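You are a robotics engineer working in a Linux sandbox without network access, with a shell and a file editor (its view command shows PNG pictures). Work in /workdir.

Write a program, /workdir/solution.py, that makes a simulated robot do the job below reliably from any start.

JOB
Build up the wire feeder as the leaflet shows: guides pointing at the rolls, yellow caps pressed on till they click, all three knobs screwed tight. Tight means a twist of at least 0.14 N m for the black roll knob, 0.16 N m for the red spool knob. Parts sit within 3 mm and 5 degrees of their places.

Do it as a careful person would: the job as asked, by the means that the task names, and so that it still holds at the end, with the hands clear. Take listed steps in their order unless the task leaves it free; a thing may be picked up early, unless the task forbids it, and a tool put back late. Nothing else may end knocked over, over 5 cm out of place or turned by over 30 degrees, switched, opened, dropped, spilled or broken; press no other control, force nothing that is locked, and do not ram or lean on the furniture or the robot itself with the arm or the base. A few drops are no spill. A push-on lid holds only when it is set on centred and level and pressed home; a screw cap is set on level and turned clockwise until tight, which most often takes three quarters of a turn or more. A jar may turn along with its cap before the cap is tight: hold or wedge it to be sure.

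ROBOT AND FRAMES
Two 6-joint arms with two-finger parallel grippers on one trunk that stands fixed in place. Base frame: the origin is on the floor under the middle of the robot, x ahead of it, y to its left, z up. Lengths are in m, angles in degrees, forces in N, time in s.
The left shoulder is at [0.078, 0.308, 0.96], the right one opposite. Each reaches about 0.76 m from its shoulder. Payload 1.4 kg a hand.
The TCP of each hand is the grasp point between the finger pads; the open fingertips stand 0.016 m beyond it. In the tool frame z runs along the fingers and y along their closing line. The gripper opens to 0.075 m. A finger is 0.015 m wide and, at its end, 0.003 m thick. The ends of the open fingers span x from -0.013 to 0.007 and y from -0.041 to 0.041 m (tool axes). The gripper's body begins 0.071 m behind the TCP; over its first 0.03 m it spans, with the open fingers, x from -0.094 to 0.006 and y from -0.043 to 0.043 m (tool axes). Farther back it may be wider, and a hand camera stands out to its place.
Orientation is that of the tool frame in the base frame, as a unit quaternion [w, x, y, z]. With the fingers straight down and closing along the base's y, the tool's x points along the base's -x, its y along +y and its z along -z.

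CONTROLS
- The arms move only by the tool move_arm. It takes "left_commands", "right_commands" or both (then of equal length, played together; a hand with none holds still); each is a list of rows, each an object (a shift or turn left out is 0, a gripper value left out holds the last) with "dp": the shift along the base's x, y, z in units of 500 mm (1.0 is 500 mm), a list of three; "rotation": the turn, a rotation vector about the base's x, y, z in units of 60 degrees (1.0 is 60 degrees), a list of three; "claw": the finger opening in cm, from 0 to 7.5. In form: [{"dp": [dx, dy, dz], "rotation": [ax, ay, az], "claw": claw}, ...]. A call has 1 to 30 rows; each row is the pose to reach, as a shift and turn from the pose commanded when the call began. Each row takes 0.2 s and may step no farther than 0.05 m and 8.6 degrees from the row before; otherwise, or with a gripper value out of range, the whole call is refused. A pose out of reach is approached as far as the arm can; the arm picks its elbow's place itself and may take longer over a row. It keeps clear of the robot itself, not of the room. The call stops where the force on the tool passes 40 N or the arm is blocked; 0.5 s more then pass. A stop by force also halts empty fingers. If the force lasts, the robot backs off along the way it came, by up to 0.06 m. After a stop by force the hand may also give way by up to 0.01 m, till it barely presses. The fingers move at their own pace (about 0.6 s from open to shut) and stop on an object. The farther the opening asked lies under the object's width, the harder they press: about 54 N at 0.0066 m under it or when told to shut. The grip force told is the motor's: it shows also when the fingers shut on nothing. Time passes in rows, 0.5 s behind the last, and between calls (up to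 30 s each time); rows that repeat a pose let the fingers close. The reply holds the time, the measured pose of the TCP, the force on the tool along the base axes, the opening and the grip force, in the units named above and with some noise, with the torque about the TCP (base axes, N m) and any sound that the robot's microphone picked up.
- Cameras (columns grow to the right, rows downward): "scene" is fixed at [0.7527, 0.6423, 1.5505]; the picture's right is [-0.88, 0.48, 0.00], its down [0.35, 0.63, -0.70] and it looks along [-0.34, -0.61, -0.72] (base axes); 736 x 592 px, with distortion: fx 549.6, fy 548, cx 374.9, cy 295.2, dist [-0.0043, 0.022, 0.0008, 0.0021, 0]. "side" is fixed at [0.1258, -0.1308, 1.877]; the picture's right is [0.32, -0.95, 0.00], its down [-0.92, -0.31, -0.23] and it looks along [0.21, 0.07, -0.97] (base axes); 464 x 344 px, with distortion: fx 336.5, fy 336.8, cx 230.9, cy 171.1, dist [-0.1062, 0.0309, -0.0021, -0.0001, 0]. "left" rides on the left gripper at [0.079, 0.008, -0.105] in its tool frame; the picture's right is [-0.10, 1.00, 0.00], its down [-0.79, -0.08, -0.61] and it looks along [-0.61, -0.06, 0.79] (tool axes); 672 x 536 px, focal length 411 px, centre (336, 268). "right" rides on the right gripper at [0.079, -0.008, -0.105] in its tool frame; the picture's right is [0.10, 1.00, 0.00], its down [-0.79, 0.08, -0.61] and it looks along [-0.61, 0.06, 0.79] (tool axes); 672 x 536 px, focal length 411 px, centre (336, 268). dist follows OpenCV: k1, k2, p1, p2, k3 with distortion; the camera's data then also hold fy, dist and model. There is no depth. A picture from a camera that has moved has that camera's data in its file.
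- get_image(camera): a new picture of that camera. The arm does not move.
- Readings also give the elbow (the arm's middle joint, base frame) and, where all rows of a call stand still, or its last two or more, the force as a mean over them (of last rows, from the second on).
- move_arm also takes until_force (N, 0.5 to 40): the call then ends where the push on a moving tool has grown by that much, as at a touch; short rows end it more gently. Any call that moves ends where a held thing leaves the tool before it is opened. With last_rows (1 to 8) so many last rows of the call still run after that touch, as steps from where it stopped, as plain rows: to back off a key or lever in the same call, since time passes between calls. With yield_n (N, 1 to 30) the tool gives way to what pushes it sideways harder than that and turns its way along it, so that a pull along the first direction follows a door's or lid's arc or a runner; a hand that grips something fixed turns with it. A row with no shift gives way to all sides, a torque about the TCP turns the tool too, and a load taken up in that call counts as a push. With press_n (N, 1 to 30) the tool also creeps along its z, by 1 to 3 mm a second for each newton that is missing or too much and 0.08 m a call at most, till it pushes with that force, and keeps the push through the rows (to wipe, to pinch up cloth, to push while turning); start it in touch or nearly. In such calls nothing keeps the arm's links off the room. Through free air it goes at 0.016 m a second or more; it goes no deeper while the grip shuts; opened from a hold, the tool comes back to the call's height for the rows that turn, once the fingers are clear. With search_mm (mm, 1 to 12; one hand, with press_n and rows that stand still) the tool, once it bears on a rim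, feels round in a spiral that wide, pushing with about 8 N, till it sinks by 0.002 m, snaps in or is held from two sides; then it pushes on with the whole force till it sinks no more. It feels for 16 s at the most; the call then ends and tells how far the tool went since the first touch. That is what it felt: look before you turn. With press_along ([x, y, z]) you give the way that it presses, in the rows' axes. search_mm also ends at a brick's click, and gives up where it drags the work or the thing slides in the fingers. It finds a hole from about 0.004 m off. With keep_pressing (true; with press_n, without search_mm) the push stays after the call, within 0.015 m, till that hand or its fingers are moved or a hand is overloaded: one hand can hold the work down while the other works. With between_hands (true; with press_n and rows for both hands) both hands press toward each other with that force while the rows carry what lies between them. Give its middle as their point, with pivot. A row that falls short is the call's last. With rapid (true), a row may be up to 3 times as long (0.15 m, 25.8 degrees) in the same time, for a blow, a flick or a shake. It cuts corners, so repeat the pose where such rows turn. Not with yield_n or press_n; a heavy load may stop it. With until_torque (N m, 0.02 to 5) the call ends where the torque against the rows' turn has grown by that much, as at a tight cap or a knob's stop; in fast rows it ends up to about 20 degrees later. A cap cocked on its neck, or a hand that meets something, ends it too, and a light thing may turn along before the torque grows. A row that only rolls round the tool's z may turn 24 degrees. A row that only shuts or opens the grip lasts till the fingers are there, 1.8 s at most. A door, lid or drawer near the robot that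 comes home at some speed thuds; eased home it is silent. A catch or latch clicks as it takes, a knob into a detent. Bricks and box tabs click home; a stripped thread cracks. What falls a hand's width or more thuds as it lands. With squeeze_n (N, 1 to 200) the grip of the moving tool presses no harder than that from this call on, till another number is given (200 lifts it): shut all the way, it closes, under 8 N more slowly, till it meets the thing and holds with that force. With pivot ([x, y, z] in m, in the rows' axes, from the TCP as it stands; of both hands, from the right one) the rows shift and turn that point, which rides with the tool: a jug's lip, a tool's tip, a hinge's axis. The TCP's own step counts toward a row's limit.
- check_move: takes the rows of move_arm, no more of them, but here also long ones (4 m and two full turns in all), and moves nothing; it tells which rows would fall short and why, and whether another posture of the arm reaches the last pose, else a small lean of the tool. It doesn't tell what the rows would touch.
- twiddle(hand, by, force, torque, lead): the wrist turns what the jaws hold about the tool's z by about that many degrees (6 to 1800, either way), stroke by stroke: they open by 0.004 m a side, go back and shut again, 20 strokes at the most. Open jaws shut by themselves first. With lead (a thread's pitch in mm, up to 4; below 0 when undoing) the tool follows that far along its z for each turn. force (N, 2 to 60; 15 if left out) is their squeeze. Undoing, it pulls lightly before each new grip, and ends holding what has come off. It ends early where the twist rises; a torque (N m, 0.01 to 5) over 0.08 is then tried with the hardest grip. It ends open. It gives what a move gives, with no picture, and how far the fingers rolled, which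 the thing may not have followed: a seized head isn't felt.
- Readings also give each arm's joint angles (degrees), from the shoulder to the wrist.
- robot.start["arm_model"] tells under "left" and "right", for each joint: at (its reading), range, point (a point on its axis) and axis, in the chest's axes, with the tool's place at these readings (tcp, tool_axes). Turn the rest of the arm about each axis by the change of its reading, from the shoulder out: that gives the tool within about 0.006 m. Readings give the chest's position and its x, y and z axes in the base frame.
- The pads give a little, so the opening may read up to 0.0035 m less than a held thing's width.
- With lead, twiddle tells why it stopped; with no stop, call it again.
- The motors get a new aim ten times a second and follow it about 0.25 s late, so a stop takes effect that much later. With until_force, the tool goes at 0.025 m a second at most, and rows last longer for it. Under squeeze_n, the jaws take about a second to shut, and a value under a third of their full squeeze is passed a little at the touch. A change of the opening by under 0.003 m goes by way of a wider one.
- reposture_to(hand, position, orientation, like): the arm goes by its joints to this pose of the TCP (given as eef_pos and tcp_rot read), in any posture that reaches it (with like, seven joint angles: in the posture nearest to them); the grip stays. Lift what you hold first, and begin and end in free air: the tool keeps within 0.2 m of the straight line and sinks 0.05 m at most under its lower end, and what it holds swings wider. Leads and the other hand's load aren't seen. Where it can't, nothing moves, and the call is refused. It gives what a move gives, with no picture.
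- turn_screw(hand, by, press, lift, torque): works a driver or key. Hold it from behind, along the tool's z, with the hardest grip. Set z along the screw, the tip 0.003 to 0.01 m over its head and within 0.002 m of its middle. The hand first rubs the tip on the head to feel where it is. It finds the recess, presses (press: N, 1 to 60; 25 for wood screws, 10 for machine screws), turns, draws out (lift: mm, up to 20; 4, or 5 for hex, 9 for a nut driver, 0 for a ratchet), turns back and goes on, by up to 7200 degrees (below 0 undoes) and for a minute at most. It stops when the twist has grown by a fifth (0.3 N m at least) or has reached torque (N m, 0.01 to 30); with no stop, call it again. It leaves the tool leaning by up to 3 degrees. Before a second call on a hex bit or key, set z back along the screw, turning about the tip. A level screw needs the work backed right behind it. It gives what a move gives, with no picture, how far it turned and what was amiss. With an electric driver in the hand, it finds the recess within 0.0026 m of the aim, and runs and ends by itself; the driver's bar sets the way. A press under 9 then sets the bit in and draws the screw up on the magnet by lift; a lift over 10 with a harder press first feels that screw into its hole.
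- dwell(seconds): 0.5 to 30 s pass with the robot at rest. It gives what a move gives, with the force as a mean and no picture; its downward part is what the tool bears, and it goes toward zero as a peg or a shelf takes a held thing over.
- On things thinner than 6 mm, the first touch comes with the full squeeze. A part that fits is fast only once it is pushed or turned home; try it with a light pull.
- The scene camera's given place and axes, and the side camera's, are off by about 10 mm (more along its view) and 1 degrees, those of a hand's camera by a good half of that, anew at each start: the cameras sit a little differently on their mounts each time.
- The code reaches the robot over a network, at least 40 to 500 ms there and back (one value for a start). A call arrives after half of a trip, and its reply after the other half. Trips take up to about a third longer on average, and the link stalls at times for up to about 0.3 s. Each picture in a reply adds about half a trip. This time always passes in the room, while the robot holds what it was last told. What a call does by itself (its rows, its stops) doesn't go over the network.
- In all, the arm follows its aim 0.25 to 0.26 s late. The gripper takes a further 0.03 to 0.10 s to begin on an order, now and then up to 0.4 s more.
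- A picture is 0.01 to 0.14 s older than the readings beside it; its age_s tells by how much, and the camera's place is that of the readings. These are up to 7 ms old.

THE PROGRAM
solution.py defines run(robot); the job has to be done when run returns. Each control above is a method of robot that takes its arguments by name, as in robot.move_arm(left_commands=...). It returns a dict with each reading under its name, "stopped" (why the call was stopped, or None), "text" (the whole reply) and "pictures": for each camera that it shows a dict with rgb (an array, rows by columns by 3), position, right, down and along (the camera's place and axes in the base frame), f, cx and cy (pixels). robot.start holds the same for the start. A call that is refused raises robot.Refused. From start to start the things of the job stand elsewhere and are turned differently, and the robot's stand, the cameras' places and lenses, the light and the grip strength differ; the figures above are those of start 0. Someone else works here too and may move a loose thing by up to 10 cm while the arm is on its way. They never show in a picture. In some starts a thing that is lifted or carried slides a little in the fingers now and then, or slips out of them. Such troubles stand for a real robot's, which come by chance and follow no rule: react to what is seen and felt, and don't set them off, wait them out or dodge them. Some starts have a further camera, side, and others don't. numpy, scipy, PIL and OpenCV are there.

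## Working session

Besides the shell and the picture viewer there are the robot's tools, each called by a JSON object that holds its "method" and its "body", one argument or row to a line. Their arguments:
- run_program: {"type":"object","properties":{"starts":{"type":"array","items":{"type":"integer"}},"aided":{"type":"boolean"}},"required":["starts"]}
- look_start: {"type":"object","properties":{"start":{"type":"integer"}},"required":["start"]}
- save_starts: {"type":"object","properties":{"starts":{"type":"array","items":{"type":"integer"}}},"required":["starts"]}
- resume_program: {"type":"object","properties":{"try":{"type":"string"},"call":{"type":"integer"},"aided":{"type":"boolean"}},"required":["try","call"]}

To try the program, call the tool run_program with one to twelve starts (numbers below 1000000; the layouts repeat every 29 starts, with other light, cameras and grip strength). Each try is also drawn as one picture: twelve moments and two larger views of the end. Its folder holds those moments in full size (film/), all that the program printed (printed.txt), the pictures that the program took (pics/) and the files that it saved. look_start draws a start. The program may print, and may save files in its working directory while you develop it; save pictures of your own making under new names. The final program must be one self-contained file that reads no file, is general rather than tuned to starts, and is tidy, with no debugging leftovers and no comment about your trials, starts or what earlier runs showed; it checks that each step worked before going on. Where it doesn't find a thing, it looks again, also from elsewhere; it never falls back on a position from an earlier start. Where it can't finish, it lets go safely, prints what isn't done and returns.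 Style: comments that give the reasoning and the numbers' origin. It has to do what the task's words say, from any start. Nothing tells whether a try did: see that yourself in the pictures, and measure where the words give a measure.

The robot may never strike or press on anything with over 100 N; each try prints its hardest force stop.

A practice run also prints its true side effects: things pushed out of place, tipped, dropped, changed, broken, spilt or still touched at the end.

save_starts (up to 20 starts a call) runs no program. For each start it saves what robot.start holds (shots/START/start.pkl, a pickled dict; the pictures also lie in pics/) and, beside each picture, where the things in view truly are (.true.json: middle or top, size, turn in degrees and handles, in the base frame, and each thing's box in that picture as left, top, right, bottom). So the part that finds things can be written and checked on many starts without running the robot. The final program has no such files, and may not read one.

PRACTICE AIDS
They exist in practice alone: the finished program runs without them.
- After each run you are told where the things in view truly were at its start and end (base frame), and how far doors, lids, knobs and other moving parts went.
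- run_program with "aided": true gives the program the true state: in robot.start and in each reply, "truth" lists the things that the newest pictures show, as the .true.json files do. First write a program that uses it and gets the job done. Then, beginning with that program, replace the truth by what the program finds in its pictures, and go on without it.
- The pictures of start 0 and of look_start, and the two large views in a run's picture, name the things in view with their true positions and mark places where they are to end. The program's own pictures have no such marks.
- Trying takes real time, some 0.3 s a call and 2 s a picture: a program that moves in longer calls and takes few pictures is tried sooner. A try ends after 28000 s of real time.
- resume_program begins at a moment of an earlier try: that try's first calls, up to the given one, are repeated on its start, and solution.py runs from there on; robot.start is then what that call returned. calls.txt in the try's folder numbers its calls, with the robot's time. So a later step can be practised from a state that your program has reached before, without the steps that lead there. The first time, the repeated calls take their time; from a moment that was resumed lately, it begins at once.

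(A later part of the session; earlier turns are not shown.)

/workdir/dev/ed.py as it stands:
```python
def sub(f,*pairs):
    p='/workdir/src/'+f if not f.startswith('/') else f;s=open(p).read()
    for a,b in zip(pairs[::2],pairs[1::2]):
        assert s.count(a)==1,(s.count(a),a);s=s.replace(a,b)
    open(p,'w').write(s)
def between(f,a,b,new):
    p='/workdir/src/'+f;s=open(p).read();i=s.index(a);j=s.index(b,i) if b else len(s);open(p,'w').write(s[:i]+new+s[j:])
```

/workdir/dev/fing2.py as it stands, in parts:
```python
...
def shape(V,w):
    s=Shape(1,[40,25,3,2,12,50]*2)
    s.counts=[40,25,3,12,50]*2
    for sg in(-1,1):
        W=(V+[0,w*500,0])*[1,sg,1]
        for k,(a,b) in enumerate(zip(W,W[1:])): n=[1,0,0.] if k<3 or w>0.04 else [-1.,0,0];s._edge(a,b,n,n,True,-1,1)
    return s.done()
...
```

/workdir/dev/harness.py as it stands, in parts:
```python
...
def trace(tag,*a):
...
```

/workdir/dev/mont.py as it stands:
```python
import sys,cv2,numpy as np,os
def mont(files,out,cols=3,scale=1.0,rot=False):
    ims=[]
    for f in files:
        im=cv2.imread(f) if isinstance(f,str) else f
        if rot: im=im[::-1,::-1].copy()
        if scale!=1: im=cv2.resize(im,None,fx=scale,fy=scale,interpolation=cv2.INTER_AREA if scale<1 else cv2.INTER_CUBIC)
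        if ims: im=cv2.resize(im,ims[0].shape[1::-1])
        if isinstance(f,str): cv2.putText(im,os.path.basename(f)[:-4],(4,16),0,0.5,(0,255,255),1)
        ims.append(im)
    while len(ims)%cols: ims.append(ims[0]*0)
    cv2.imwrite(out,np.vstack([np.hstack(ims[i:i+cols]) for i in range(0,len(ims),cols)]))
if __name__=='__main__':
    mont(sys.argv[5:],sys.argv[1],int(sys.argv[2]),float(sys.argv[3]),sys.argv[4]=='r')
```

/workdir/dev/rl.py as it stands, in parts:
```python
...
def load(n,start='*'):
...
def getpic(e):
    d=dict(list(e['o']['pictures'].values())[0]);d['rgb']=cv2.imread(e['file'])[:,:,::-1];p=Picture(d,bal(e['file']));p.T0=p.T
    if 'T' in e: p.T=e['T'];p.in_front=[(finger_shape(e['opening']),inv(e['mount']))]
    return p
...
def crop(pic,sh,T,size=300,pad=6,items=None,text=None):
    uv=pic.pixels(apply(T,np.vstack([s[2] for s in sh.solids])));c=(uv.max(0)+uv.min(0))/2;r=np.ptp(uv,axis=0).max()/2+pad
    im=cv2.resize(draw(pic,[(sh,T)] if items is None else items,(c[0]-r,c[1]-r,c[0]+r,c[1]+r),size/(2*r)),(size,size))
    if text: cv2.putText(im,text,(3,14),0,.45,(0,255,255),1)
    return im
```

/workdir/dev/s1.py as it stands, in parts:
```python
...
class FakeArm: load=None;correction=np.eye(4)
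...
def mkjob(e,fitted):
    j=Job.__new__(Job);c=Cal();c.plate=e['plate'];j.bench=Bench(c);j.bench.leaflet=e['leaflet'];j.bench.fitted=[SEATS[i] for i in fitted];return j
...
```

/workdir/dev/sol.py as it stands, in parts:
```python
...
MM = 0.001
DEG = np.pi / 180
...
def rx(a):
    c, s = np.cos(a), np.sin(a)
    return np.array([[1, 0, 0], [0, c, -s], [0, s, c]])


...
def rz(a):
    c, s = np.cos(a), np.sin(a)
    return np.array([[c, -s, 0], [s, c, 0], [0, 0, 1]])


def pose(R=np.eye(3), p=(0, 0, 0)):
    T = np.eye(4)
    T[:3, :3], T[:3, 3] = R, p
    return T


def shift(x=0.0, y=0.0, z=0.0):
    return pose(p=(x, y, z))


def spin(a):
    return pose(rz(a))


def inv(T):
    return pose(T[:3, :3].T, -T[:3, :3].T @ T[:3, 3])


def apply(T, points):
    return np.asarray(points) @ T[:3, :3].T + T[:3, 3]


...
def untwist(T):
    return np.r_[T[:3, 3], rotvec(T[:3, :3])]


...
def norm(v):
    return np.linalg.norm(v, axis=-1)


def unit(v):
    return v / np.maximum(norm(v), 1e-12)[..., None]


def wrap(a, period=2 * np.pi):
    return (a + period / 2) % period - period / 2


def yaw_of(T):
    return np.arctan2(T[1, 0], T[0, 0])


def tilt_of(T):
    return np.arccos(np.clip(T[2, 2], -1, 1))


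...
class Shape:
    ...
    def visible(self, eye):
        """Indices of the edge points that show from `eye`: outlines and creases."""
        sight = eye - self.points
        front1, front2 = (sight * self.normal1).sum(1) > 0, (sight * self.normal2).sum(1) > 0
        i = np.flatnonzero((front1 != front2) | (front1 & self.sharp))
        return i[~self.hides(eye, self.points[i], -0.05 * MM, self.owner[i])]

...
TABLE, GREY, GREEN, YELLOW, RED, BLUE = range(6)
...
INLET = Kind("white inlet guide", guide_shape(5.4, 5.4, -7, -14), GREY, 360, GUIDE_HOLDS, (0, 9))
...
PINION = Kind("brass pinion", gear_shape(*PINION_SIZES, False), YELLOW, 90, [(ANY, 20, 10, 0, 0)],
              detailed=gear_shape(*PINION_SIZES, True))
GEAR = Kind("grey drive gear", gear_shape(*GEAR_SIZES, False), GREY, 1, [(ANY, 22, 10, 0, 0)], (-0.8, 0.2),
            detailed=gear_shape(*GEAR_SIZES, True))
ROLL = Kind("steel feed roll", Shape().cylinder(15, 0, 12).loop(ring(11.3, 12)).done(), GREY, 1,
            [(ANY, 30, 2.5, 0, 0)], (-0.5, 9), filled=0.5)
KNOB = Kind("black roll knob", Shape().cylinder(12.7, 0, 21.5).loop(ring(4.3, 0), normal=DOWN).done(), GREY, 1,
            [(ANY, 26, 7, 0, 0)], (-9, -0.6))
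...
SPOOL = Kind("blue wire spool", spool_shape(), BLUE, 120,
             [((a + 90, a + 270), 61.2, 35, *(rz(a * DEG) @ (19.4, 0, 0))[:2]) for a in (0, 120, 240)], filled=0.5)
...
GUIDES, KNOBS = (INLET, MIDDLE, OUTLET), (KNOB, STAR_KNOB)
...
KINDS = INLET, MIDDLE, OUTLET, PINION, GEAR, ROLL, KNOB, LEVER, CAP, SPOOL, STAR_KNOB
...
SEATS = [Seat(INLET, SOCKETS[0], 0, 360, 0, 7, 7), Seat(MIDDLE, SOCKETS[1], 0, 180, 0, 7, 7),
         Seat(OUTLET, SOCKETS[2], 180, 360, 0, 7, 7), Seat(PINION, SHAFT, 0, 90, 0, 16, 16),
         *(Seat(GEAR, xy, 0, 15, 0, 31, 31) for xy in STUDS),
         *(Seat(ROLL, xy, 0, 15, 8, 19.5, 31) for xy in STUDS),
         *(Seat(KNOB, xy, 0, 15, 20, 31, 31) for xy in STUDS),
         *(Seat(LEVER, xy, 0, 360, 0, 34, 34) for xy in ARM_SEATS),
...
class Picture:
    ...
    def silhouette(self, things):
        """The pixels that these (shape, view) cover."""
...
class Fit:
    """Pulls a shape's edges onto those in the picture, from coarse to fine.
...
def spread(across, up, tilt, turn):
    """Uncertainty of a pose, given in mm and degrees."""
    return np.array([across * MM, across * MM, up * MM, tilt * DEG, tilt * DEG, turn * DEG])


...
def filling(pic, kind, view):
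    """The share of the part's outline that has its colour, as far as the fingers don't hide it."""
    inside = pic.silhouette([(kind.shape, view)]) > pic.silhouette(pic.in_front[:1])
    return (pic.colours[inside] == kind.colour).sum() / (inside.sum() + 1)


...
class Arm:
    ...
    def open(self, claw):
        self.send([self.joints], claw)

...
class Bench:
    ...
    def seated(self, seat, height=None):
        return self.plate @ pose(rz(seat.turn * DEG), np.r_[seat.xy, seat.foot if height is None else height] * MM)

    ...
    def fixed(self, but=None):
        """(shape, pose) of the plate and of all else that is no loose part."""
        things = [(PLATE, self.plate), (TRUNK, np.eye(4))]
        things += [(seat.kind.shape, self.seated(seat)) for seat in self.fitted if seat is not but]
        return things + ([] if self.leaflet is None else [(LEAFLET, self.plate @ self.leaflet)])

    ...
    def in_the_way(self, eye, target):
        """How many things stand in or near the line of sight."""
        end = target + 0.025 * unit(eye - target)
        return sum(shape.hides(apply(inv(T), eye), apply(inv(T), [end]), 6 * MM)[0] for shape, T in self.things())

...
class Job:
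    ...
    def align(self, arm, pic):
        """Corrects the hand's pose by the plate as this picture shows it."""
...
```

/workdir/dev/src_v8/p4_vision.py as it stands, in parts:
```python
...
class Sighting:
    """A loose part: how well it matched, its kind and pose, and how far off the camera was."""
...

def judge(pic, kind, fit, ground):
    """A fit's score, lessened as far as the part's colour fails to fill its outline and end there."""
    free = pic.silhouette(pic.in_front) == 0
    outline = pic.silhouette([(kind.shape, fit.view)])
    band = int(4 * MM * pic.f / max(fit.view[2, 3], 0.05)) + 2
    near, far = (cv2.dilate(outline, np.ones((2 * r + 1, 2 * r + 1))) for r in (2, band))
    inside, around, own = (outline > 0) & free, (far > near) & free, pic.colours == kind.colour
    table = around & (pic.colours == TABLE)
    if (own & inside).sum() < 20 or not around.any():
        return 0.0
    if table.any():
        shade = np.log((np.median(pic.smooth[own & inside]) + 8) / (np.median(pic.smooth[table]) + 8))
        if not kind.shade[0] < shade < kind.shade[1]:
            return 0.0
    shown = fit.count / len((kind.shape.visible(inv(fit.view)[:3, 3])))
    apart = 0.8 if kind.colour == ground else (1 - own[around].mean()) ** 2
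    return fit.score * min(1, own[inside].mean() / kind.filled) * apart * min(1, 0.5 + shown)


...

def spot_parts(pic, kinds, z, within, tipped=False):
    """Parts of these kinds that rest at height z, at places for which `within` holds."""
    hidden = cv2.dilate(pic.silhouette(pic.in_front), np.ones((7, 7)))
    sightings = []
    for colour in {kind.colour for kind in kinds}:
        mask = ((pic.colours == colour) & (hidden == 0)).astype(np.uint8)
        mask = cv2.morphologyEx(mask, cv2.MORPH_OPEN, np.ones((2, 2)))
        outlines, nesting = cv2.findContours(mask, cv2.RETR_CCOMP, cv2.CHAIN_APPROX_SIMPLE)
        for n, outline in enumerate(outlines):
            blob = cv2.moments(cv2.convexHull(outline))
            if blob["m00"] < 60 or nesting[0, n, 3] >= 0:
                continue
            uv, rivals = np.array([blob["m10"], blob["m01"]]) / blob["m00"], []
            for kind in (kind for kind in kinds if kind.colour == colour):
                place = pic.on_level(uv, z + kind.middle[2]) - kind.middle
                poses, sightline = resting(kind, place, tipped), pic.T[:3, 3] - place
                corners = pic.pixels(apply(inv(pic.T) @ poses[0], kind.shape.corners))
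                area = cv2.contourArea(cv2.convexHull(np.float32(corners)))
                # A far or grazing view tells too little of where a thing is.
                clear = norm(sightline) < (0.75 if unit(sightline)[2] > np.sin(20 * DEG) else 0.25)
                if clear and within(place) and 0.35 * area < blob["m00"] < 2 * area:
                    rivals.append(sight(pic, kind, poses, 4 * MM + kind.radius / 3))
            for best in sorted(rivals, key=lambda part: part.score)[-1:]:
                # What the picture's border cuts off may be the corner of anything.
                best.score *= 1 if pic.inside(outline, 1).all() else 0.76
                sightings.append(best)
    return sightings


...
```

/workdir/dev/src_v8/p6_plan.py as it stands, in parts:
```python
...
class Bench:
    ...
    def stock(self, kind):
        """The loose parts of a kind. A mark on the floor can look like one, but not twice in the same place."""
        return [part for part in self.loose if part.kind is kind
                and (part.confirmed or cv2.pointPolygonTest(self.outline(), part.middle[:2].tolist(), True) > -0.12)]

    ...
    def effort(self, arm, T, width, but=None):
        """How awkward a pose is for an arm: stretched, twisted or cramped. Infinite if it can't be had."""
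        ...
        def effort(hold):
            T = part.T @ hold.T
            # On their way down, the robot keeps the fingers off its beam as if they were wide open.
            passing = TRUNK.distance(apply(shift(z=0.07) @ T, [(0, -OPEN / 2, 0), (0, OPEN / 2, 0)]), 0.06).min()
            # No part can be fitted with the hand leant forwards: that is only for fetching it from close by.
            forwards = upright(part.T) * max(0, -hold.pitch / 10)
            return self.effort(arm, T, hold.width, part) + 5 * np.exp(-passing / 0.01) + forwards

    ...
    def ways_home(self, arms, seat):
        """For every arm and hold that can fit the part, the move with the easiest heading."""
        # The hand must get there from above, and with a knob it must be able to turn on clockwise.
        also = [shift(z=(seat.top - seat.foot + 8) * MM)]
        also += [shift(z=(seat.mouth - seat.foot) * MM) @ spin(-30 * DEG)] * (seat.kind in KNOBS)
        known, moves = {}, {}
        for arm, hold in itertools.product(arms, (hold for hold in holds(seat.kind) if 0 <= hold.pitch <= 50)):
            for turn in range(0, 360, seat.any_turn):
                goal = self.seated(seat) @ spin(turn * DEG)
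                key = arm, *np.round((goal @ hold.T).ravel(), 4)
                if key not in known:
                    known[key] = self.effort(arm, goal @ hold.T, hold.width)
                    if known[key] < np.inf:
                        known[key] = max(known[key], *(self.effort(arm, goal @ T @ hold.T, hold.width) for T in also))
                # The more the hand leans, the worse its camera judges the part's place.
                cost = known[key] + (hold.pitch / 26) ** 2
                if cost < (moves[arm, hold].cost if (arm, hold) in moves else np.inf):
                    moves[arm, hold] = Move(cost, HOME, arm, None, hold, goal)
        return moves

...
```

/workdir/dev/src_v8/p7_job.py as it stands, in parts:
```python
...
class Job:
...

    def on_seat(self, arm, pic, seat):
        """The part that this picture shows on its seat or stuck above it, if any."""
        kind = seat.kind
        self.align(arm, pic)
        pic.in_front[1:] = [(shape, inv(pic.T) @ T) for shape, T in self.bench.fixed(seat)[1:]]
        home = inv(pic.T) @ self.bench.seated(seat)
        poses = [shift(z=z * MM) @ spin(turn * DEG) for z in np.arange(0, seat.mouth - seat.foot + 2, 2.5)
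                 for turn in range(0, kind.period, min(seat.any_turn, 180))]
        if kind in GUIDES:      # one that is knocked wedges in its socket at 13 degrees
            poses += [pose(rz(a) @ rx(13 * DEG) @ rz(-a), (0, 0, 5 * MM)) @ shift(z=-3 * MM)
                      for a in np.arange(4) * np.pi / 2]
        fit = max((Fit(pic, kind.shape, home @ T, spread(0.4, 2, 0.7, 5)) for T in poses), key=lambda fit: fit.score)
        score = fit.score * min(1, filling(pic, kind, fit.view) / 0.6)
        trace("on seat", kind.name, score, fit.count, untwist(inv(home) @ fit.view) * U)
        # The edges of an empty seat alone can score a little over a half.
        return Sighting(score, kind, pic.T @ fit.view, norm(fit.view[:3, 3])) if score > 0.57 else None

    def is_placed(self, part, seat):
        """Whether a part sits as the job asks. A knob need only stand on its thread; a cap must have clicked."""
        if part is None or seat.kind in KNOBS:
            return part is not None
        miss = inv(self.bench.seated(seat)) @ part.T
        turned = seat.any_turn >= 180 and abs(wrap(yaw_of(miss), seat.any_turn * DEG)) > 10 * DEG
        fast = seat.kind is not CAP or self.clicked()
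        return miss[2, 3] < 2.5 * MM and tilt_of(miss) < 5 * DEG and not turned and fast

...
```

```bash
cd /workdir/dev; cat > s2.py <<'E'
from s1 import *
import multiprocessing as mp,collections
cv2.setNumThreads(1)
D=pickle.load(open('seats.pkl','rb'));rg=np.random.default_rng(0)
by=collections.defaultdict(list)
for o in D: by[SEATS[o['i']].kind.name,bool(o['state'])].append(o)
S=[]
for k,v in by.items():
    v.sort(key=lambda o:rg.random()-(o['cur'] and 1)-(o['st'] in('324743',))*.6);S+=v[:110]
G=collections.defaultdict(list)
for o in S:G[o['n'],o['st']].append(o)
def work(key):
    L,P=load(*key);res=[];pics={}
    for o in sorted(G[key],key=lambda o:o['k']):
        e=P[o['k']];seat=SEATS[o['i']];kind=seat.kind
        if o['k'] not in pics: pics={o['k']:getpic(e)}
        pic=pics[o['k']];pic.T=e['T'];j=mkjob(e,[i for i in o['fitted'] if i!=o['i']]);arm=FakeArm();j.align(arm,pic)
        pic.in_front[1:]=[(shape,inv(pic.T)@T) for shape,T in j.bench.fixed(seat)[1:]]
        home=inv(pic.T)@j.bench.seated(seat)
        poses=[shift(z=z*MM)@spin(turn*DEG) for z in np.arange(0,seat.mouth-seat.foot+2,2.5) for turn in range(0,kind.period,min(seat.any_turn,180))]
        if kind in GUIDES: poses+=[pose(rz(a)@rx(13*DEG)@rz(-a),(0,0,5*MM))@shift(z=-3*MM) for a in np.arange(4)*np.pi/2]
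        fits=[Fit(pic,kind.shape,home@T,spread(.4,2,.7,5)) for T in poses]
        o=dict(o,T=pic.T,poses=poses,fits=[(f.score,f.count,filling(pic,kind,f.view),inv(home)@f.view) for f in fits],hind=j.bench.in_the_way(pic.T[:3,3],apply(j.bench.seated(seat),kind.middle)),total=len(kind.shape.visible(inv(home)[:3,3])))
        res.append(o)
    return res
if __name__=='__main__':
    with mp.Pool(2) as p:R=sum(p.map(work,list(G)),[])
    pickle.dump(R,open('seats2.pkl','wb'))
E
time OMP_NUM_THREADS=1 OPENBLAS_NUM_THREADS=1 python s2.py
cat > s3.py <<'E'
from s1 import *
R=pickle.load(open('seats2.pkl','rb'))
def sc(f): return f[0]*min(1,f[2]/.6)
for kind in KINDS:
  for lab in (True,False):
    rs=[r for r in R if SEATS[r['i']].kind is kind and bool(r['state'])==lab and (not lab or kind in KNOBS or abs(r['state'][0])<.002)]
    if lab: rs=[r for r in rs if r['fits'][0][1]>.6*r['total']]
    best=[max(r['fits'],key=lambda f:f[0]) for r in rs];s=np.array([sc(f) for f in best]);z=np.array([f[3][2,3]/MM for f in best])
    print(f'{kind.name:20}',int(lab),len(rs),np.percentile(s,(0,5,25,50) if lab else (50,75,95,100)),'pass %.2f'%(s>.57).mean(),'z>2.5 %.2f'%(z>2.5).mean(),'tilt %.2f'%np.mean([tilt_of(f[3])>5*DEG for f in best]),'z',np.percentile(z,(5,50,95)))
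E
python s3.py
```

```text
white inlet guide    1 91 [0.54 0.59 0.66 0.71] pass 0.97 z>2.5 0.09 tilt 0.07 z [-0.61 -0.05  3.72]
white inlet guide    0 37 [0.25 0.3  0.42 0.46] pass 0.00 z>2.5 0.27 tilt 0.68 z [-3.59 -2.47  5.43]
green middle guide   1 95 [0.57 0.6  0.67 0.71] pass 0.99 z>2.5 0.00 tilt 0.00 z [-0.61 -0.07  1.41]
green middle guide   0 65 [0. 0. 0. 0.] pass 0.00 z>2.5 0.57 tilt 0.65 z [-3.59  3.2   6.44]
brass outlet guide   1 94 [0.53 0.58 0.63 0.68] pass 0.96 z>2.5 0.00 tilt 0.01 z [-0.55 -0.01  1.12]
brass outlet guide   0 59 [0.   0.   0.   0.05] pass 0.00 z>2.5 0.41 tilt 0.59 z [-3.86 -0.16  5.53]
brass pinion         1 96 [0.17 0.52 0.65 0.69] pass 0.92 z>2.5 0.06 tilt 0.00 z [0.07 0.78 2.58]
brass pinion         0 105 [0. 0. 0. 0.] pass 0.00 z>2.5 0.30 tilt 0.00 z [-4.19 -1.92 17.9 ]
grey drive gear      1 105 [0.51 0.54 0.57 0.59] pass 0.76 z>2.5 0.15 tilt 0.00 z [0.48 1.15 3.19]
grey drive gear      0 110 [0.25 0.28 0.45 0.65] pass 0.02 z>2.5 0.77 tilt 0.00 z [ 0.33 10.2  33.75]
steel feed roll      1 99 [0.6  0.73 0.8  0.84] pass 1.00 z>2.5 0.01 tilt 0.00 z [-0.25  0.24  1.82]
steel feed roll      0 110 [0.31 0.36 0.48 0.6 ] pass 0.01 z>2.5 0.43 tilt 0.00 z [-1.33  1.52 14.89]
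black roll knob      1 110 [0.55 0.6  0.65 0.7 ] pass 0.96 z>2.5 0.62 tilt 0.00 z [0.93 8.13 8.78]
black roll knob      0 110 [0.3  0.35 0.55 0.69] pass 0.05 z>2.5 0.30 tilt 0.00 z [-3.13  1.28 12.43]
red pressure arm     1 85 [0.61 0.69 0.81 0.85] pass 1.00 z>2.5 0.00 tilt 0.00 z [-0.58 -0.12  0.33]
red pressure arm     0 110 [0.   0.   0.   0.06] pass 0.00 z>2.5 0.97 tilt 0.00 z [ 5.29 22.06 37.35]
yellow pivot cap     1 101 [0.73 0.79 0.87 0.89] pass 1.00 z>2.5 0.06 tilt 0.00 z [0.34 0.67 2.64]
yellow pivot cap     0 98 [0. 0. 0. 0.] pass 0.00 z>2.5 0.57 tilt 0.00 z [-2.14  2.75 12.61]
blue wire spool      1 29 [0.07 0.1  0.83 0.87] pass 0.83 z>2.5 0.00 tilt 0.00 z [-1.32 -0.35  1.02]
blue wire spool      0 110 [0.   0.02 0.09 0.13] pass 0.00 z>2.5 0.95 tilt 0.00 z [ 3.2  27.95 46.26]
red spool knob       1 84 [0.15 0.75 0.8  0.83] pass 0.99 z>2.5 0.62 tilt 0.00 z [ 0.88  9.93 11.42]
red spool knob       0 32 [0.   0.   0.   0.01] pass 0.00 z>2.5 0.88 tilt 0.00 z [ 1.14  6.06 11.76]
real	5m27.964s
user	10m31.049s
sys	0m2.735s
```

```bash
cd /workdir/dev; cat > s4.py <<'E'
from s1 import *
from mont import mont
load=lru_cache(None)(load)
R=pickle.load(open('seats2.pkl','rb'))
def sc(f): return f[0]*min(1,f[2]/.6)
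def best(r): return max(r['fits'],key=lambda f:f[0])
def show(r,f=None,txt=''):
    L,P=load(r['n'],r['st']);e=P[r['k']];pic=getpic(e);pic.T=r['T'];seat=SEATS[r['i']];j=mkjob(e,[i for i in r['fitted'] if i!=r['i']])
    pic.in_front[1:]=[(shape,inv(pic.T)@T) for shape,T in j.bench.fixed(seat)[1:]];f=f or best(r)
    return crop(pic,seat.kind.shape,inv(pic.T)@j.bench.seated(seat)@f[3],230,16,text=f"{r['st']}:{r['k']} {int(bool(r['state']))} {sc(f):.2f} n{f[1]}/{r['total']} z{f[3][2,3]/MM:.0f}"+txt)
if __name__=='__main__':
  ims=[]
  for kind,n in ((GEAR,6),(ROLL,4),(KNOB,8)):
    rs=sorted([r for r in R if SEATS[r['i']].kind is kind and not r['state']],key=lambda r:-sc(best(r)))[:n];ims+=[show(r) for r in rs]
  for kind,n in ((GEAR,3),(PINION,3),(SPOOL,3),(KNOB,3)):
    rs=sorted([r for r in R if SEATS[r['i']].kind is kind and r['state'] and r['fits'][0][1]>.6*r['total']],key=lambda r:sc(best(r)))[:n];ims+=[show(r) for r in rs]
  mont(ims,'/workdir/v/p.png',6,1)
E
python s4.py
```

```text
(no output)
```

View /workdir/v/p.png

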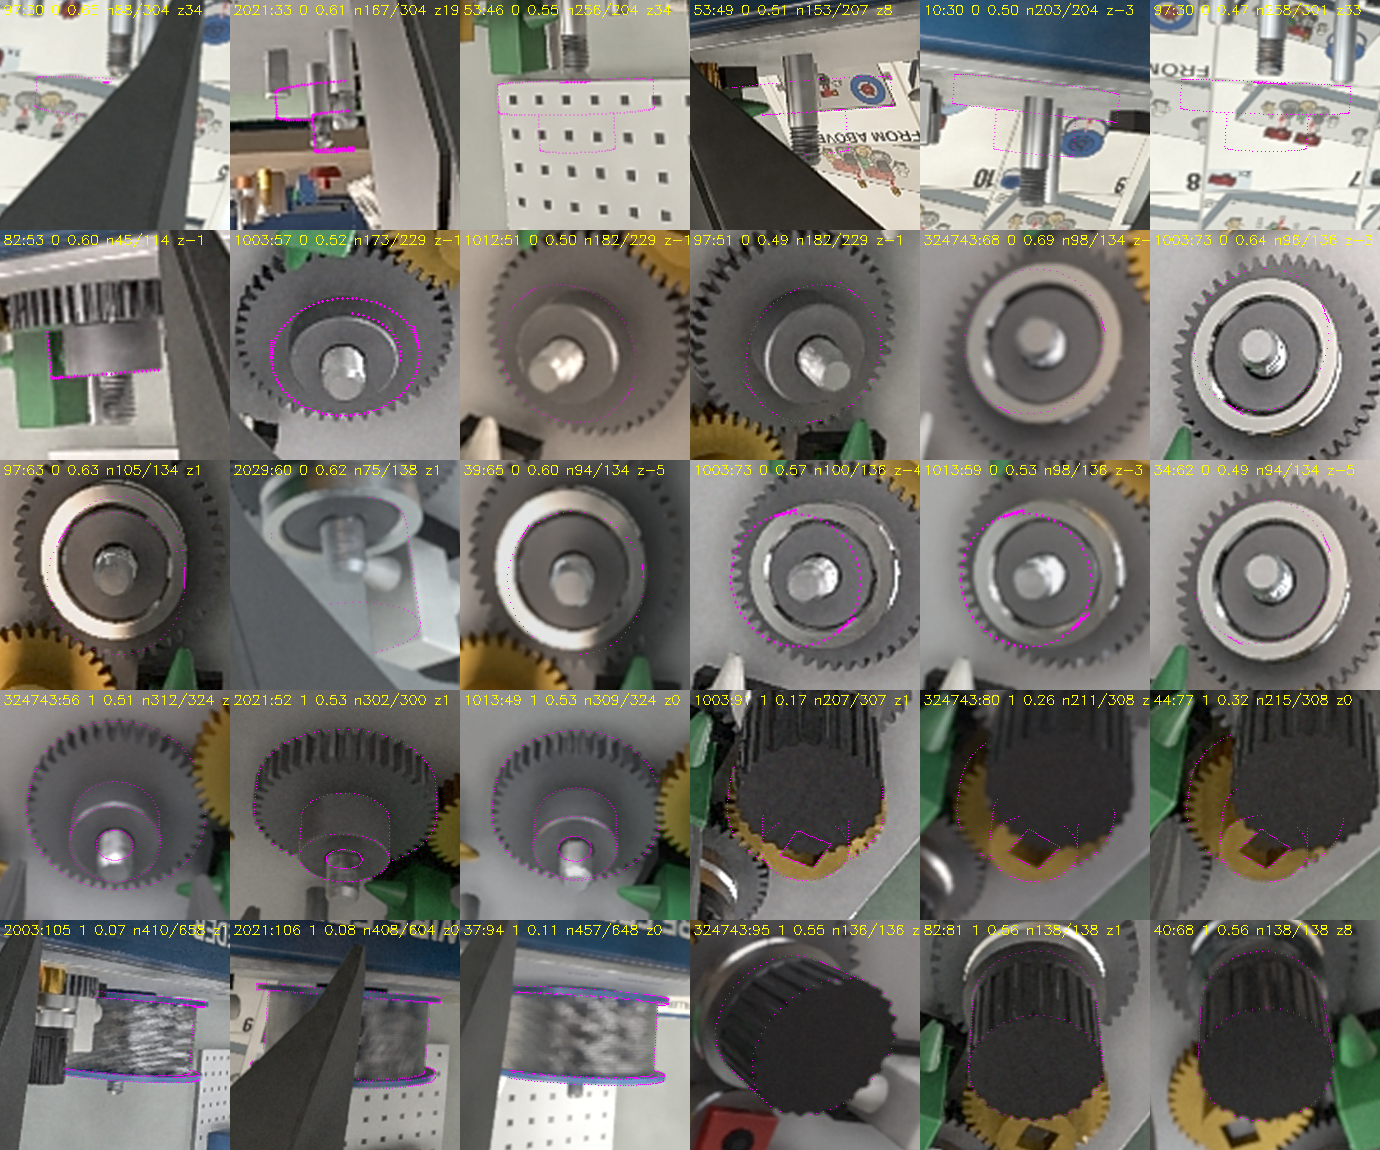

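```bash
cd /workdir/dev; cat > s5.py <<'E'
from s4 import *
import multiprocessing as mp,collections,time
cv2.setNumThreads(1)
def setup(r):
    L,P=load(r['n'],r['st']);e=P[r['k']];pic=getpic(e);pic.T=r['T'];seat=SEATS[r['i']];j=mkjob(e,[i for i in r['fitted'] if i!=r['i']])
    pic.in_front[1:]=[(shape,inv(pic.T)@T) for shape,T in j.bench.fixed(seat)[1:]];return pic,seat,inv(pic.T)@j.bench.seated(seat)
def work(r):
    pic,seat,home=setup(r);kind=seat.kind;f=best(r);view=home@f[3]
    inside=pic.silhouette([(kind.shape,view)])>pic.silhouette(pic.in_front);g=pic.smooth.mean(2)+8;free=pic.silhouette(pic.in_front[:1])==0
    tb=pic.colours==TABLE
    r=dict(r,steep=np.arcsin(unit(inv(home)[:3,3]-kind.middle)[2])/DEG)
    r['shade']=np.log(np.percentile(g[inside],(50,80))/np.median(g[free])) if inside.any() else np.zeros(2)
    r['shadeT']=np.log(np.percentile(g[inside],(50,80))/np.median(g[tb])) if inside.any() and tb.any() else np.zeros(2)
    if kind.detailed:
        r['res']=pic.f/view[2,3]*MM
        d=max((Fit(pic,kind.detailed,view@spin(t*DEG),spread(.4,2,.7,5),(1.5,1.2,1,.8)) for t in (range(-12,13,2) if kind is PINION else range(-4,5,2))),key=lambda f:f.score)
        r['det']=(d.score,d.count,f[2],inv(home)@d.view)
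    return r
if __name__=='__main__':
    rs=sorted([r for r in R if SEATS[r['i']].kind in (GEAR,PINION,KNOB,ROLL,INLET)],key=lambda r:(r['n'],r['st']))
    with mp.Pool(2) as p:Q=p.map(work,rs,20)
    pickle.dump(Q,open('seats3.pkl','wb'))
E
time OMP_NUM_THREADS=1 OPENBLAS_NUM_THREADS=1 python s5.py
cat > s6.py <<'E'
from s4 import *
Q=pickle.load(open('seats3.pkl','rb'));pc=(0,5,50,95,100)
for kind in (GEAR,PINION,KNOB,ROLL,INLET):
  for lab in (True,False):
    rs=[r for r in Q if SEATS[r['i']].kind is kind and bool(r['state'])==lab and r['steep']>12 and r['fits'][0][1]>.6*r['total']]
    print(kind.name,lab,len(rs),'score',np.percentile([sc(best(r)) for r in rs],pc))
    if kind is not PINION:
      for key in ('shade','shadeT'): print('    ',key,np.percentile([r[key][0] for r in rs],pc),np.percentile([r[key][1] for r in rs],pc))
    if kind.detailed:
        for lo,hi in ((0,1.6),(1.6,2.2),(2.2,9)):
            x=[r for r in rs if lo<r['res']<hi]
            if x:print('     det',lo,len(x),np.percentile([sc(r['det']) for r in x],pc),'z',np.percentile([r['det'][3][2,3]/MM for r in x],pc),'plain z',np.percentile([best(r)[3][2,3]/MM for r in x],pc))
E
python s6.py
```

```text
grey drive gear True 105 score [0.51 0.54 0.59 0.68 0.71]
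     shade [-0.81 -0.71 -0.53 -0.26 -0.14] [-0.63 -0.56 -0.38 -0.14 -0.01]
     shadeT [-0.67 -0.62 -0.43 -0.2  -0.07] [-0.48 -0.43 -0.28 -0.07  0.07]
     det 0 2 [0.44 0.46 0.57 0.68 0.69] z [0.34 0.37 0.63 0.88 0.91] plain z [0.72 0.74 0.95 1.16 1.18]
     det 1.6 42 [0.49 0.53 0.63 0.78 0.8 ] z [-0.18 -0.09  0.78  1.87  2.35] plain z [-0.04  0.06  1.27  2.68  3.78]
     det 2.2 61 [0.58 0.6  0.69 0.74 0.8 ] z [-0.06  0.14  0.48  2.08  2.65] plain z [0.34 0.51 1.1  3.29 5.31]
grey drive gear False 94 score [0.09 0.19 0.24 0.32 0.4 ]
     shade [-0.1  -0.08  0.09  0.45  0.66] [-0.05 -0.01  0.17  0.51  0.71]
     shadeT [-0.06  0.05  0.26  0.51  0.65] [0.01 0.13 0.34 0.61 0.7 ]
     det 0 19 [0.09 0.17 0.22 0.25 0.28] z [ 0.29  0.98  6.39 19.13 32.21] plain z [ 0.    1.03  6.74 19.38 31.66]
     det 1.6 28 [0.15 0.16 0.24 0.3  0.31] z [ 0.09  0.98  9.14 33.74 35.48] plain z [-0.1   1.05  9.22 33.76 35.4 ]
     det 2.2 47 [0.17 0.17 0.22 0.3  0.31] z [ 0.81  2.   10.16 30.17 32.3 ] plain z [ 1.42  2.15 10.42 29.97 32.37]
brass pinion True 95 score [0.17 0.52 0.69 0.77 0.85]
     det 0 3 [0.68 0.68 0.72 0.85 0.86] z [0.49 0.5  0.51 1.41 1.51] plain z [0.52 0.54 0.73 1.79 1.91]
     det 1.6 38 [0.17 0.36 0.78 0.89 0.89] z [-0.22 -0.01  0.55  1.55  2.06] plain z [-0.37  0.11  0.98  3.33  4.17]
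     det 2.2 54 [0.66 0.71 0.83 0.92 0.93] z [-0.55 -0.23  0.27  0.59  1.08] plain z [-0.02  0.11  0.73  2.23  2.67]
brass pinion False 89 score [0. 0. 0. 0. 0.]
     det 0 28 [0. 0. 0. 0. 0.] z [-4.89 -4.75 -3.62 14.89 15.45] plain z [-4.36 -4.33 -3.   15.14 16.26]
     det 1.6 8 [0. 0. 0. 0. 0.] z [-3.63 -3.55 13.49 17.67 18.11] plain z [-3.19 -3.12 13.25 18.16 18.62]
     det 2.2 53 [0. 0. 0. 0. 0.] z [-5.71 -5.17 -2.62 16.68 19.48] plain z [-4.37 -3.46 -2.19 16.62 19.32]
black roll knob True 110 score [0.55 0.6  0.7  0.82 0.92]
     shade [-1.53 -1.47 -1.12 -0.87 -0.6 ] [-1.49 -1.4  -1.04 -0.63 -0.12]
     shadeT [-1.48 -1.38 -1.07 -0.82 -0.68] [-1.41 -1.29 -1.01 -0.61 -0.01]
black roll knob False 101 score [0.21 0.23 0.3  0.53 0.69]
     shade [-1.14 -0.34  0.14  0.4   0.61] [-0.59 -0.02  0.22  0.44  0.64]
     shadeT [-0.97 -0.28  0.25  0.51  0.64] [-0.4   0.    0.31  0.57  0.66]
steel feed roll True 99 score [0.6  0.73 0.84 0.92 0.94]
     shade [-1.11 -0.48  0.18  0.41  0.83] [-1.04 -0.39  0.27  0.62  0.98]
     shadeT [-0.92 -0.48  0.28  0.55  0.85] [-0.85 -0.39  0.37  0.72  0.99]
steel feed roll False 51 score [0.18 0.24 0.33 0.49 0.52]
     shade [-0.93 -0.6  -0.01  0.14  0.36] [-0.58 -0.43  0.06  0.21  0.45]
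     shadeT [-0.84 -0.48  0.02  0.34  0.59] [-0.5  -0.25  0.17  0.41  0.63]
white inlet guide True 90 score [0.54 0.59 0.72 0.8  0.84]
     shade [-0.21  0.09  0.28  0.57  0.75] [0.22 0.29 0.45 0.69 0.94]
     shadeT [-0.21  0.14  0.46  0.69  0.83] [0.21 0.41 0.6  0.81 0.97]
white inlet guide False 32 score [0.2  0.22 0.25 0.32 0.32]
     shade [-0.5  -0.45 -0.07  0.06  0.6 ] [-0.01  0.02  0.22  0.51  0.62]
     shadeT [-0.35 -0.31 -0.01  0.16  0.5 ] [0.13 0.15 0.31 0.51 0.52]
real	0m53.148s
user	1m37.060s
sys	0m7.033s
```

```bash
cd /workdir/dev; cat > s7.py <<'E'
from s4 import *
pc=(0,5,50,95,100)
for r in R:
    L,P=load(r['n'],r['st']);e=P[r['k']];seat=SEATS[r['i']];H=mkjob(e,[]).bench.seated(seat);r['eye']=unit((inv(H)@r['T'])[:3,3]-seat.kind.middle)
def corr(r,f,k):
    kind=SEATS[r['i']].kind;d=apply(f[3],kind.middle)-kind.middle;s=r['eye']
    return (f[3][2,3]-s[2]*(d[:2]@s[:2])/(s[:2]@s[:2]+k))/MM
def placed(r,f,k):
    seat=SEATS[r['i']]
    return corr(r,f,k)<2.5 and tilt_of(f[3])<5*DEG and not(seat.any_turn>=180 and abs(wrap(yaw_of(f[3]),seat.any_turn*DEG))>10*DEG)
if __name__=='__main__':
 for kind in KINDS:
    rs=[r for r in R if SEATS[r['i']].kind is kind and r['state'] and r['eye'][2]>.2 and r['fits'][0][1]>.6*r['total'] and (kind in KNOBS or abs(r['state'][0])<.002)]
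    print(kind.name,len(rs))
    for k in (99,.25,.06):
        s=f"   k{k} z {np.percentile([corr(r,best(r),k)-r['state'][0]/MM for r in rs],pc)}"
        if kind not in KNOBS:
          for bonus in (0,.03,.06,.1): s+=' b%.2f %.2f'%(bonus,np.mean([placed(r,max(r['fits'],key=lambda f:f[0]+bonus*placed(r,f,k)),k) for r in rs]))
        else:
          x=[r for r in rs if r['state'][0]>.004]
          for bonus in (0,.03,.06,.1): s+=' FP b%.2f %.2f'%(bonus,np.mean([placed(r,max(r['fits'],key=lambda f:f[0]+bonus*placed(r,f,k)),k) for r in x]))
        print(s)
 print([(SEATS[r['i']].kind.name,r['st'],r['k'],np.round(r['state'],4),round(sc(best(r)),2),round(tilt_of(best(r)[3])/DEG),round(max([f[0] for f in r['fits'] if placed(r,f,.1)],default=0),2)) for r in R if r['state'] and SEATS[r['i']].kind not in KNOBS and (abs(r['state'][0])>.002 or r['state'][1]>4)])
E
python s7.py
```

```text
white inlet guide 90
   k99 z [-0.75 -0.61 -0.05  3.71  6.19] b0.00 0.91 b0.03 0.97 b0.06 0.99 b0.10 0.99
   k0.25 z [-0.76 -0.67 -0.16  2.42  3.36] b0.00 0.92 b0.03 0.98 b0.06 1.00 b0.10 1.00
   k0.06 z [-0.9  -0.81 -0.21  1.68  2.37] b0.00 0.93 b0.03 0.98 b0.06 1.00 b0.10 1.00
green middle guide 95
   k99 z [-0.9  -0.61 -0.07  1.4   2.06] b0.00 1.00 b0.03 1.00 b0.06 1.00 b0.10 1.00
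   k0.25 z [-0.83 -0.63 -0.08  0.72  1.44] b0.00 1.00 b0.03 1.00 b0.06 1.00 b0.10 1.00
   k0.06 z [-1.   -0.82 -0.13  0.43  0.88] b0.00 1.00 b0.03 1.00 b0.06 1.00 b0.10 1.00
brass outlet guide 94
   k99 z [-1.04 -0.55 -0.01  1.11  2.47] b0.00 0.99 b0.03 1.00 b0.06 1.00 b0.10 1.00
   k0.25 z [-1.1  -0.67 -0.14  0.52  1.11] b0.00 0.99 b0.03 1.00 b0.06 1.00 b0.10 1.00
   k0.06 z [-1.28 -0.91 -0.25  0.42  0.8 ] b0.00 0.99 b0.03 1.00 b0.06 1.00 b0.10 1.00
brass pinion 95
   k99 z [-0.37  0.11  0.78  2.58  4.16] b0.00 0.94 b0.03 0.97 b0.06 0.97 b0.10 0.97
   k0.25 z [-0.57 -0.18  0.31  1.87  3.51] b0.00 0.96 b0.03 0.99 b0.06 0.99 b0.10 0.99
   k0.06 z [-0.77 -0.37  0.01  1.36  2.5 ] b0.00 1.00 b0.03 1.00 b0.06 1.00 b0.10 1.00
grey drive gear 105
   k99 z [-0.04  0.48  1.15  3.18  5.3 ] b0.00 0.85 b0.03 0.90 b0.06 0.90 b0.10 0.90
   k0.25 z [-0.17  0.03  0.6   1.97  5.08] b0.00 0.97 b0.03 0.97 b0.06 0.97 b0.10 0.97
   k0.06 z [-0.24 -0.19  0.37  1.38  4.52] b0.00 0.98 b0.03 0.98 b0.06 0.98 b0.10 0.98
steel feed roll 99
   k99 z [-0.46 -0.25  0.24  1.82  3.75] b0.00 0.99 b0.03 1.00 b0.06 1.00 b0.10 1.00
   k0.25 z [-0.66 -0.41  0.12  1.51  3.01] b0.00 0.99 b0.03 1.00 b0.06 1.00 b0.10 1.00
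   k0.06 z [-0.82 -0.49  0.05  0.94  2.5 ] b0.00 1.00 b0.03 1.00 b0.06 1.00 b0.10 1.00
black roll knob 110
   k99 z [-0.84 -0.05  0.63  1.61  2.46] FP b0.00 0.00 FP b0.03 0.00 FP b0.06 0.00 FP b0.10 0.00
   k0.25 z [-0.76 -0.19  0.37  1.25  1.99] FP b0.00 0.00 FP b0.03 0.00 FP b0.06 0.00 FP b0.10 0.00
   k0.06 z [-0.65 -0.32  0.24  1.1   1.46] FP b0.00 0.00 FP b0.03 0.00 FP b0.06 0.00 FP b0.10 0.00
red pressure arm 85
   k99 z [-3.02 -0.58 -0.11  0.33  0.44] b0.00 1.00 b0.03 1.00 b0.06 1.00 b0.10 1.00
   k0.25 z [-2.7  -0.43  0.12  0.58  0.78] b0.00 1.00 b0.03 1.00 b0.06 1.00 b0.10 1.00
   k0.06 z [-2.65 -0.45  0.17  0.81  0.98] b0.00 1.00 b0.03 1.00 b0.06 1.00 b0.10 1.00
yellow pivot cap 101
   k99 z [0.61 0.84 1.17 3.13 3.49] b0.00 0.94 b0.03 0.99 b0.06 0.99 b0.10 0.99
   k0.25 z [0.55 0.75 1.06 2.38 3.11] b0.00 0.99 b0.03 0.99 b0.06 0.99 b0.10 0.99
   k0.06 z [0.48 0.74 1.01 1.82 3.11] b0.00 0.99 b0.03 0.99 b0.06 0.99 b0.10 0.99
blue wire spool 24
   k99 z [-1.68 -1.4  -0.56  0.17  0.87] b0.00 1.00 b0.03 1.00 b0.06 1.00 b0.10 1.00
   k0.25 z [-2.34 -1.82 -0.44  0.2   1.  ] b0.00 1.00 b0.03 1.00 b0.06 1.00 b0.10 1.00
   k0.06 z [-2.56 -2.19 -0.48  0.49  1.05] b0.00 1.00 b0.03 1.00 b0.06 1.00 b0.10 1.00
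red spool knob 84
   k99 z [-8.28  0.01  1.35  2.42  3.46] FP b0.00 0.02 FP b0.03 0.02 FP b0.06 0.02 FP b0.10 0.02
   k0.25 z [-8.31 -0.    0.98  2.83  4.63] FP b0.00 0.02 FP b0.03 0.02 FP b0.06 0.02 FP b0.10 0.02
   k0.06 z [-8.31 -0.01  0.78  3.03  4.96] FP b0.00 0.02 FP b0.03 0.02 FP b0.06 0.02 FP b0.10 0.02
[]
```

```bash
cd /workdir/dev; cat ed.py; python - <<'E'
from ed import *
between('p7_job.py','    def on_seat(self, arm, pic, seat):','    def is_placed(self, part, seat):','''    def on_seat(self, arm, pic, seat):
        """The part that this picture shows on its seat or stuck above it, if any."""
        kind = seat.kind
        self.align(arm, pic)
        pic.in_front[1:] = [(shape, inv(pic.T) @ T) for shape, T in self.bench.fixed(seat)[1:]]
        poses = [shift(z=z * MM) @ spin(turn * DEG) for z in np.arange(0, seat.mouth - seat.foot + 2, 2.5)
                 for turn in range(0, kind.period, min(seat.any_turn, 180))]
        if kind in GUIDES:      # one that is knocked wedges in its socket at 13 degrees
            poses += [pose(rz(a) @ rx(13 * DEG) @ rz(-a), (0, 0, 5 * MM)) @ shift(z=-3 * MM)
                      for a in np.arange(4) * np.pi / 2]
        # The best of many wrong poses can outscore the right one by a little, by chance.
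        part = max((sight_on_pin(pic, kind, self.bench.seated(seat) @ T) for T in poses),
                   key=lambda part: part.score + 0.05 * self.is_placed(part, seat))
        trace("on seat", kind.name, part.score, untwist(inv(self.bench.seated(seat)) @ part.T) * U)
        # The edges of an empty seat score up to 0.4, and a gear's hub and teeth mimic a roll a little better still.
        return part if part.score > (0.57 if kind is ROLL else 0.45) else None

''')
sub('p4_vision.py','''def spot_parts(pic,''','''def sight_on_pin(pic, kind, T):
    """The part as it is matched at T, where a pin or socket leaves only its height in doubt."""
    fit = Fit(pic, kind.shape, inv(pic.T) @ T, spread(0.4, 2, 0.7, 5))
    score = fit.score * min(1, filling(pic, kind, fit.view) / 0.6) * min(1, 0.5 + share_shown(kind, fit))
    if kind is KNOB and score:      # from above, the roll has the same outline, but not half as dark a face
        score *= np.median(pic.smooth[pic.silhouette([(kind.shape, fit.view)]) > 0]) < np.percentile(pic.smooth, 75) / 2
    # The camera judges distance worst, so the part is taken to be where the line of sight comes nearest to the pin.
    middle = apply(pic.T @ fit.view, kind.middle)
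    sightline, off = unit(middle - pic.T[:3, 3]), (middle - apply(T, kind.middle))[:2]
    beyond = off @ sightline[:2] / (sightline[:2] @ sightline[:2] + 0.1)
    return Sighting(score, kind, shift(*-beyond * sightline) @ pic.T @ fit.view, norm(fit.view[:3, 3]))


def spot_parts(pic,''',
'''    shown = fit.count / len((kind.shape.visible(inv(fit.view)[:3, 3])))
''','',
'''min(1, 0.5 + shown)''','''min(1, 0.5 + share_shown(kind, fit))''',
'''def judge(pic, kind''','''def share_shown(kind, fit):
    """The share of the part's edges that the fit had to go by."""
    return fit.count / len(kind.shape.visible(inv(fit.view)[:3, 3]))


def judge(pic, kind''')
sub('p6_plan.py','''        known, moves = {}, {}
''','''        # A part that is stuck on the seat won't be in its own way.
        own = min(self.stock(seat.kind), key=lambda part: norm(part.middle - self.seated(seat)[:3, 3]), default=None)
        known, moves = {}, {}
''','''                    known[key] = self.effort(arm, goal @ hold.T, hold.width)
                    if known[key] < np.inf:
                        known[key] = max(known[key], *(self.effort(arm, goal @ T @ hold.T, hold.width) for T in also))
''','''                    known[key] = self.effort(arm, goal @ hold.T, hold.width, own)
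                    for T in also if known[key] < np.inf else ():
                        known[key] = max(known[key], self.effort(arm, goal @ T @ hold.T, hold.width, own))
''')
E
python build.py; cat > s8.py <<'E'
from s4 import *
import multiprocessing as mp
cv2.setNumThreads(1)
def work(r):
    L,P=load(r['n'],r['st']);e=P[r['k']];pic=getpic(e);seat=SEATS[r['i']];j=mkjob(e,[i for i in r['fitted'] if i!=r['i']]);j.clicked=lambda:True
    pic.T=r['T'];j.align=lambda *a:None
    import sol;seen=[];old=sol.sight_on_pin
    def rec(*a): seen.append(old(*a));return seen[-1]
    sol.sight_on_pin=rec
    try: p=j.on_seat(FakeArm(),pic,seat)
    finally: sol.sight_on_pin=old
    H=j.bench.seated(seat);m=pic.silhouette([(seat.kind.shape,inv(pic.T)@H@best(r)[3])])>0
    return dict(r,steep=unit((inv(H)@r['T'])[:3,3]-seat.kind.middle)[2],score=max(s.score for s in seen),found=p is not None,placed=j.is_placed(p,seat),z=p and (p.T-H)[2,3]/MM,dark=np.median(pic.smooth[m])/np.percentile(pic.smooth,75) if m.any() else 9)
if __name__=='__main__':
    with mp.Pool(2) as p:Q=p.map(work,sorted(R,key=lambda r:(r['n'],r['st'])),40)
    pickle.dump(Q,open('seats4.pkl','wb'));pc=(0,5,50,95,100)
    for kind in KINDS:
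      for lab in (True,False):
        rs=[r for r in Q if SEATS[r['i']].kind is kind and bool(r['state'])==lab and r['steep']>.2 and (not lab or r['fits'][0][1]>.6*r['total'])]
        print(f'{kind.name:20}',int(lab),len(rs),np.percentile([r['score'] for r in rs],pc),'found %.2f placed %.2f'%(np.mean([r['found'] for r in rs]),np.mean([r['placed'] for r in rs])),
          np.percentile([r['z'] for r in rs if r['found'] and r['state'][0]<.002],pc) if lab else '',np.percentile([r['dark'] for r in rs],pc) if kind is KNOB else '')
E
time OMP_NUM_THREADS=1 OPENBLAS_NUM_THREADS=1 python s8.py
```

```text
def sub(f,*pairs):
    p='/workdir/src/'+f if not f.startswith('/') else f;s=open(p).read()
    for a,b in zip(pairs[::2],pairs[1::2]):
        assert s.count(a)==1,(s.count(a),a);s=s.replace(a,b)
    open(p,'w').write(s)
def between(f,a,b,new):
    p='/workdir/src/'+f;s=open(p).read();i=s.index(a);j=s.index(b,i) if b else len(s);open(p,'w').write(s[:i]+new+s[j:])
white inlet guide    1 90 [0.54 0.59 0.72 0.8  0.84] found 1.00 placed 1.00 [-1.4  -0.76 -0.22  0.58  2.32] 
white inlet guide    0 33 [0.2  0.22 0.25 0.32 0.32] found 0.00 placed 0.00  
green middle guide   1 95 [0.57 0.6  0.71 0.81 0.85] found 1.00 placed 1.00 [-0.88 -0.77 -0.11  0.53  1.05] 
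green middle guide   0 60 [0. 0. 0. 0. 0.] found 0.00 placed 0.00  
brass outlet guide   1 94 [0.53 0.58 0.68 0.78 0.84] found 1.00 placed 1.00 [-1.17 -0.82 -0.23  0.41  0.89] 
brass outlet guide   0 56 [0.   0.   0.   0.   0.05] found 0.00 placed 0.00  
brass pinion         1 95 [0.17 0.52 0.69 0.77 0.85] found 0.97 placed 0.97 [-0.7  -0.29  0.08  1.57  2.31] 
brass pinion         0 99 [0. 0. 0. 0. 0.] found 0.00 placed 0.00  
grey drive gear      1 105 [0.51 0.54 0.59 0.68 0.71] found 1.00 placed 0.98 [-0.19 -0.11  0.41  1.58  4.79] 
grey drive gear      0 100 [0.   0.18 0.24 0.32 0.4 ] found 0.00 placed 0.00  
steel feed roll      1 99 [0.6  0.73 0.84 0.92 0.94] found 1.00 placed 1.00 [-0.77 -0.47  0.08  1.19  2.48] 
steel feed roll      0 106 [0.17 0.21 0.3  0.45 0.52] found 0.00 placed 0.00  
black roll knob      1 110 [0.55 0.6  0.7  0.82 0.92] found 1.00 placed 1.00 [0.16 0.53 0.92 1.26 1.65] [0.12 0.16 0.21 0.25 0.32]
black roll knob      0 109 [0.   0.   0.   0.19 0.36] found 0.00 placed 0.00  [0.32 0.47 0.85 1.1  1.58]
red pressure arm     1 85 [0.61 0.69 0.85 0.89 0.9 ] found 1.00 placed 1.00 [-2.66 -0.4   0.16  0.74  0.93] 
red pressure arm     0 105 [0.   0.   0.   0.01 0.17] found 0.00 placed 0.00  
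yellow pivot cap     1 101 [0.73 0.79 0.89 0.93 0.93] found 1.00 placed 0.99 [-0.    0.25  0.54  1.44  2.61] 
yellow pivot cap     0 97 [0. 0. 0. 0. 0.] found 0.00 placed 0.00  
blue wire spool      1 24 [0.81 0.83 0.87 0.9  0.9 ] found 1.00 placed 1.00 [-2.51 -2.06 -0.45  0.4   1.03] 
blue wire spool      0 101 [0.   0.   0.   0.09 0.14] found 0.00 placed 0.00  
red spool knob       1 84 [0.21 0.75 0.83 0.87 0.89] found 0.99 placed 0.99 [-0.01  0.49  0.95  2.56  2.99] 
red spool knob       0 26 [0.   0.   0.   0.   0.01] found 0.00 placed 0.00  
real	6m7.055s
user	11m50.738s
sys	0m13.770s
```

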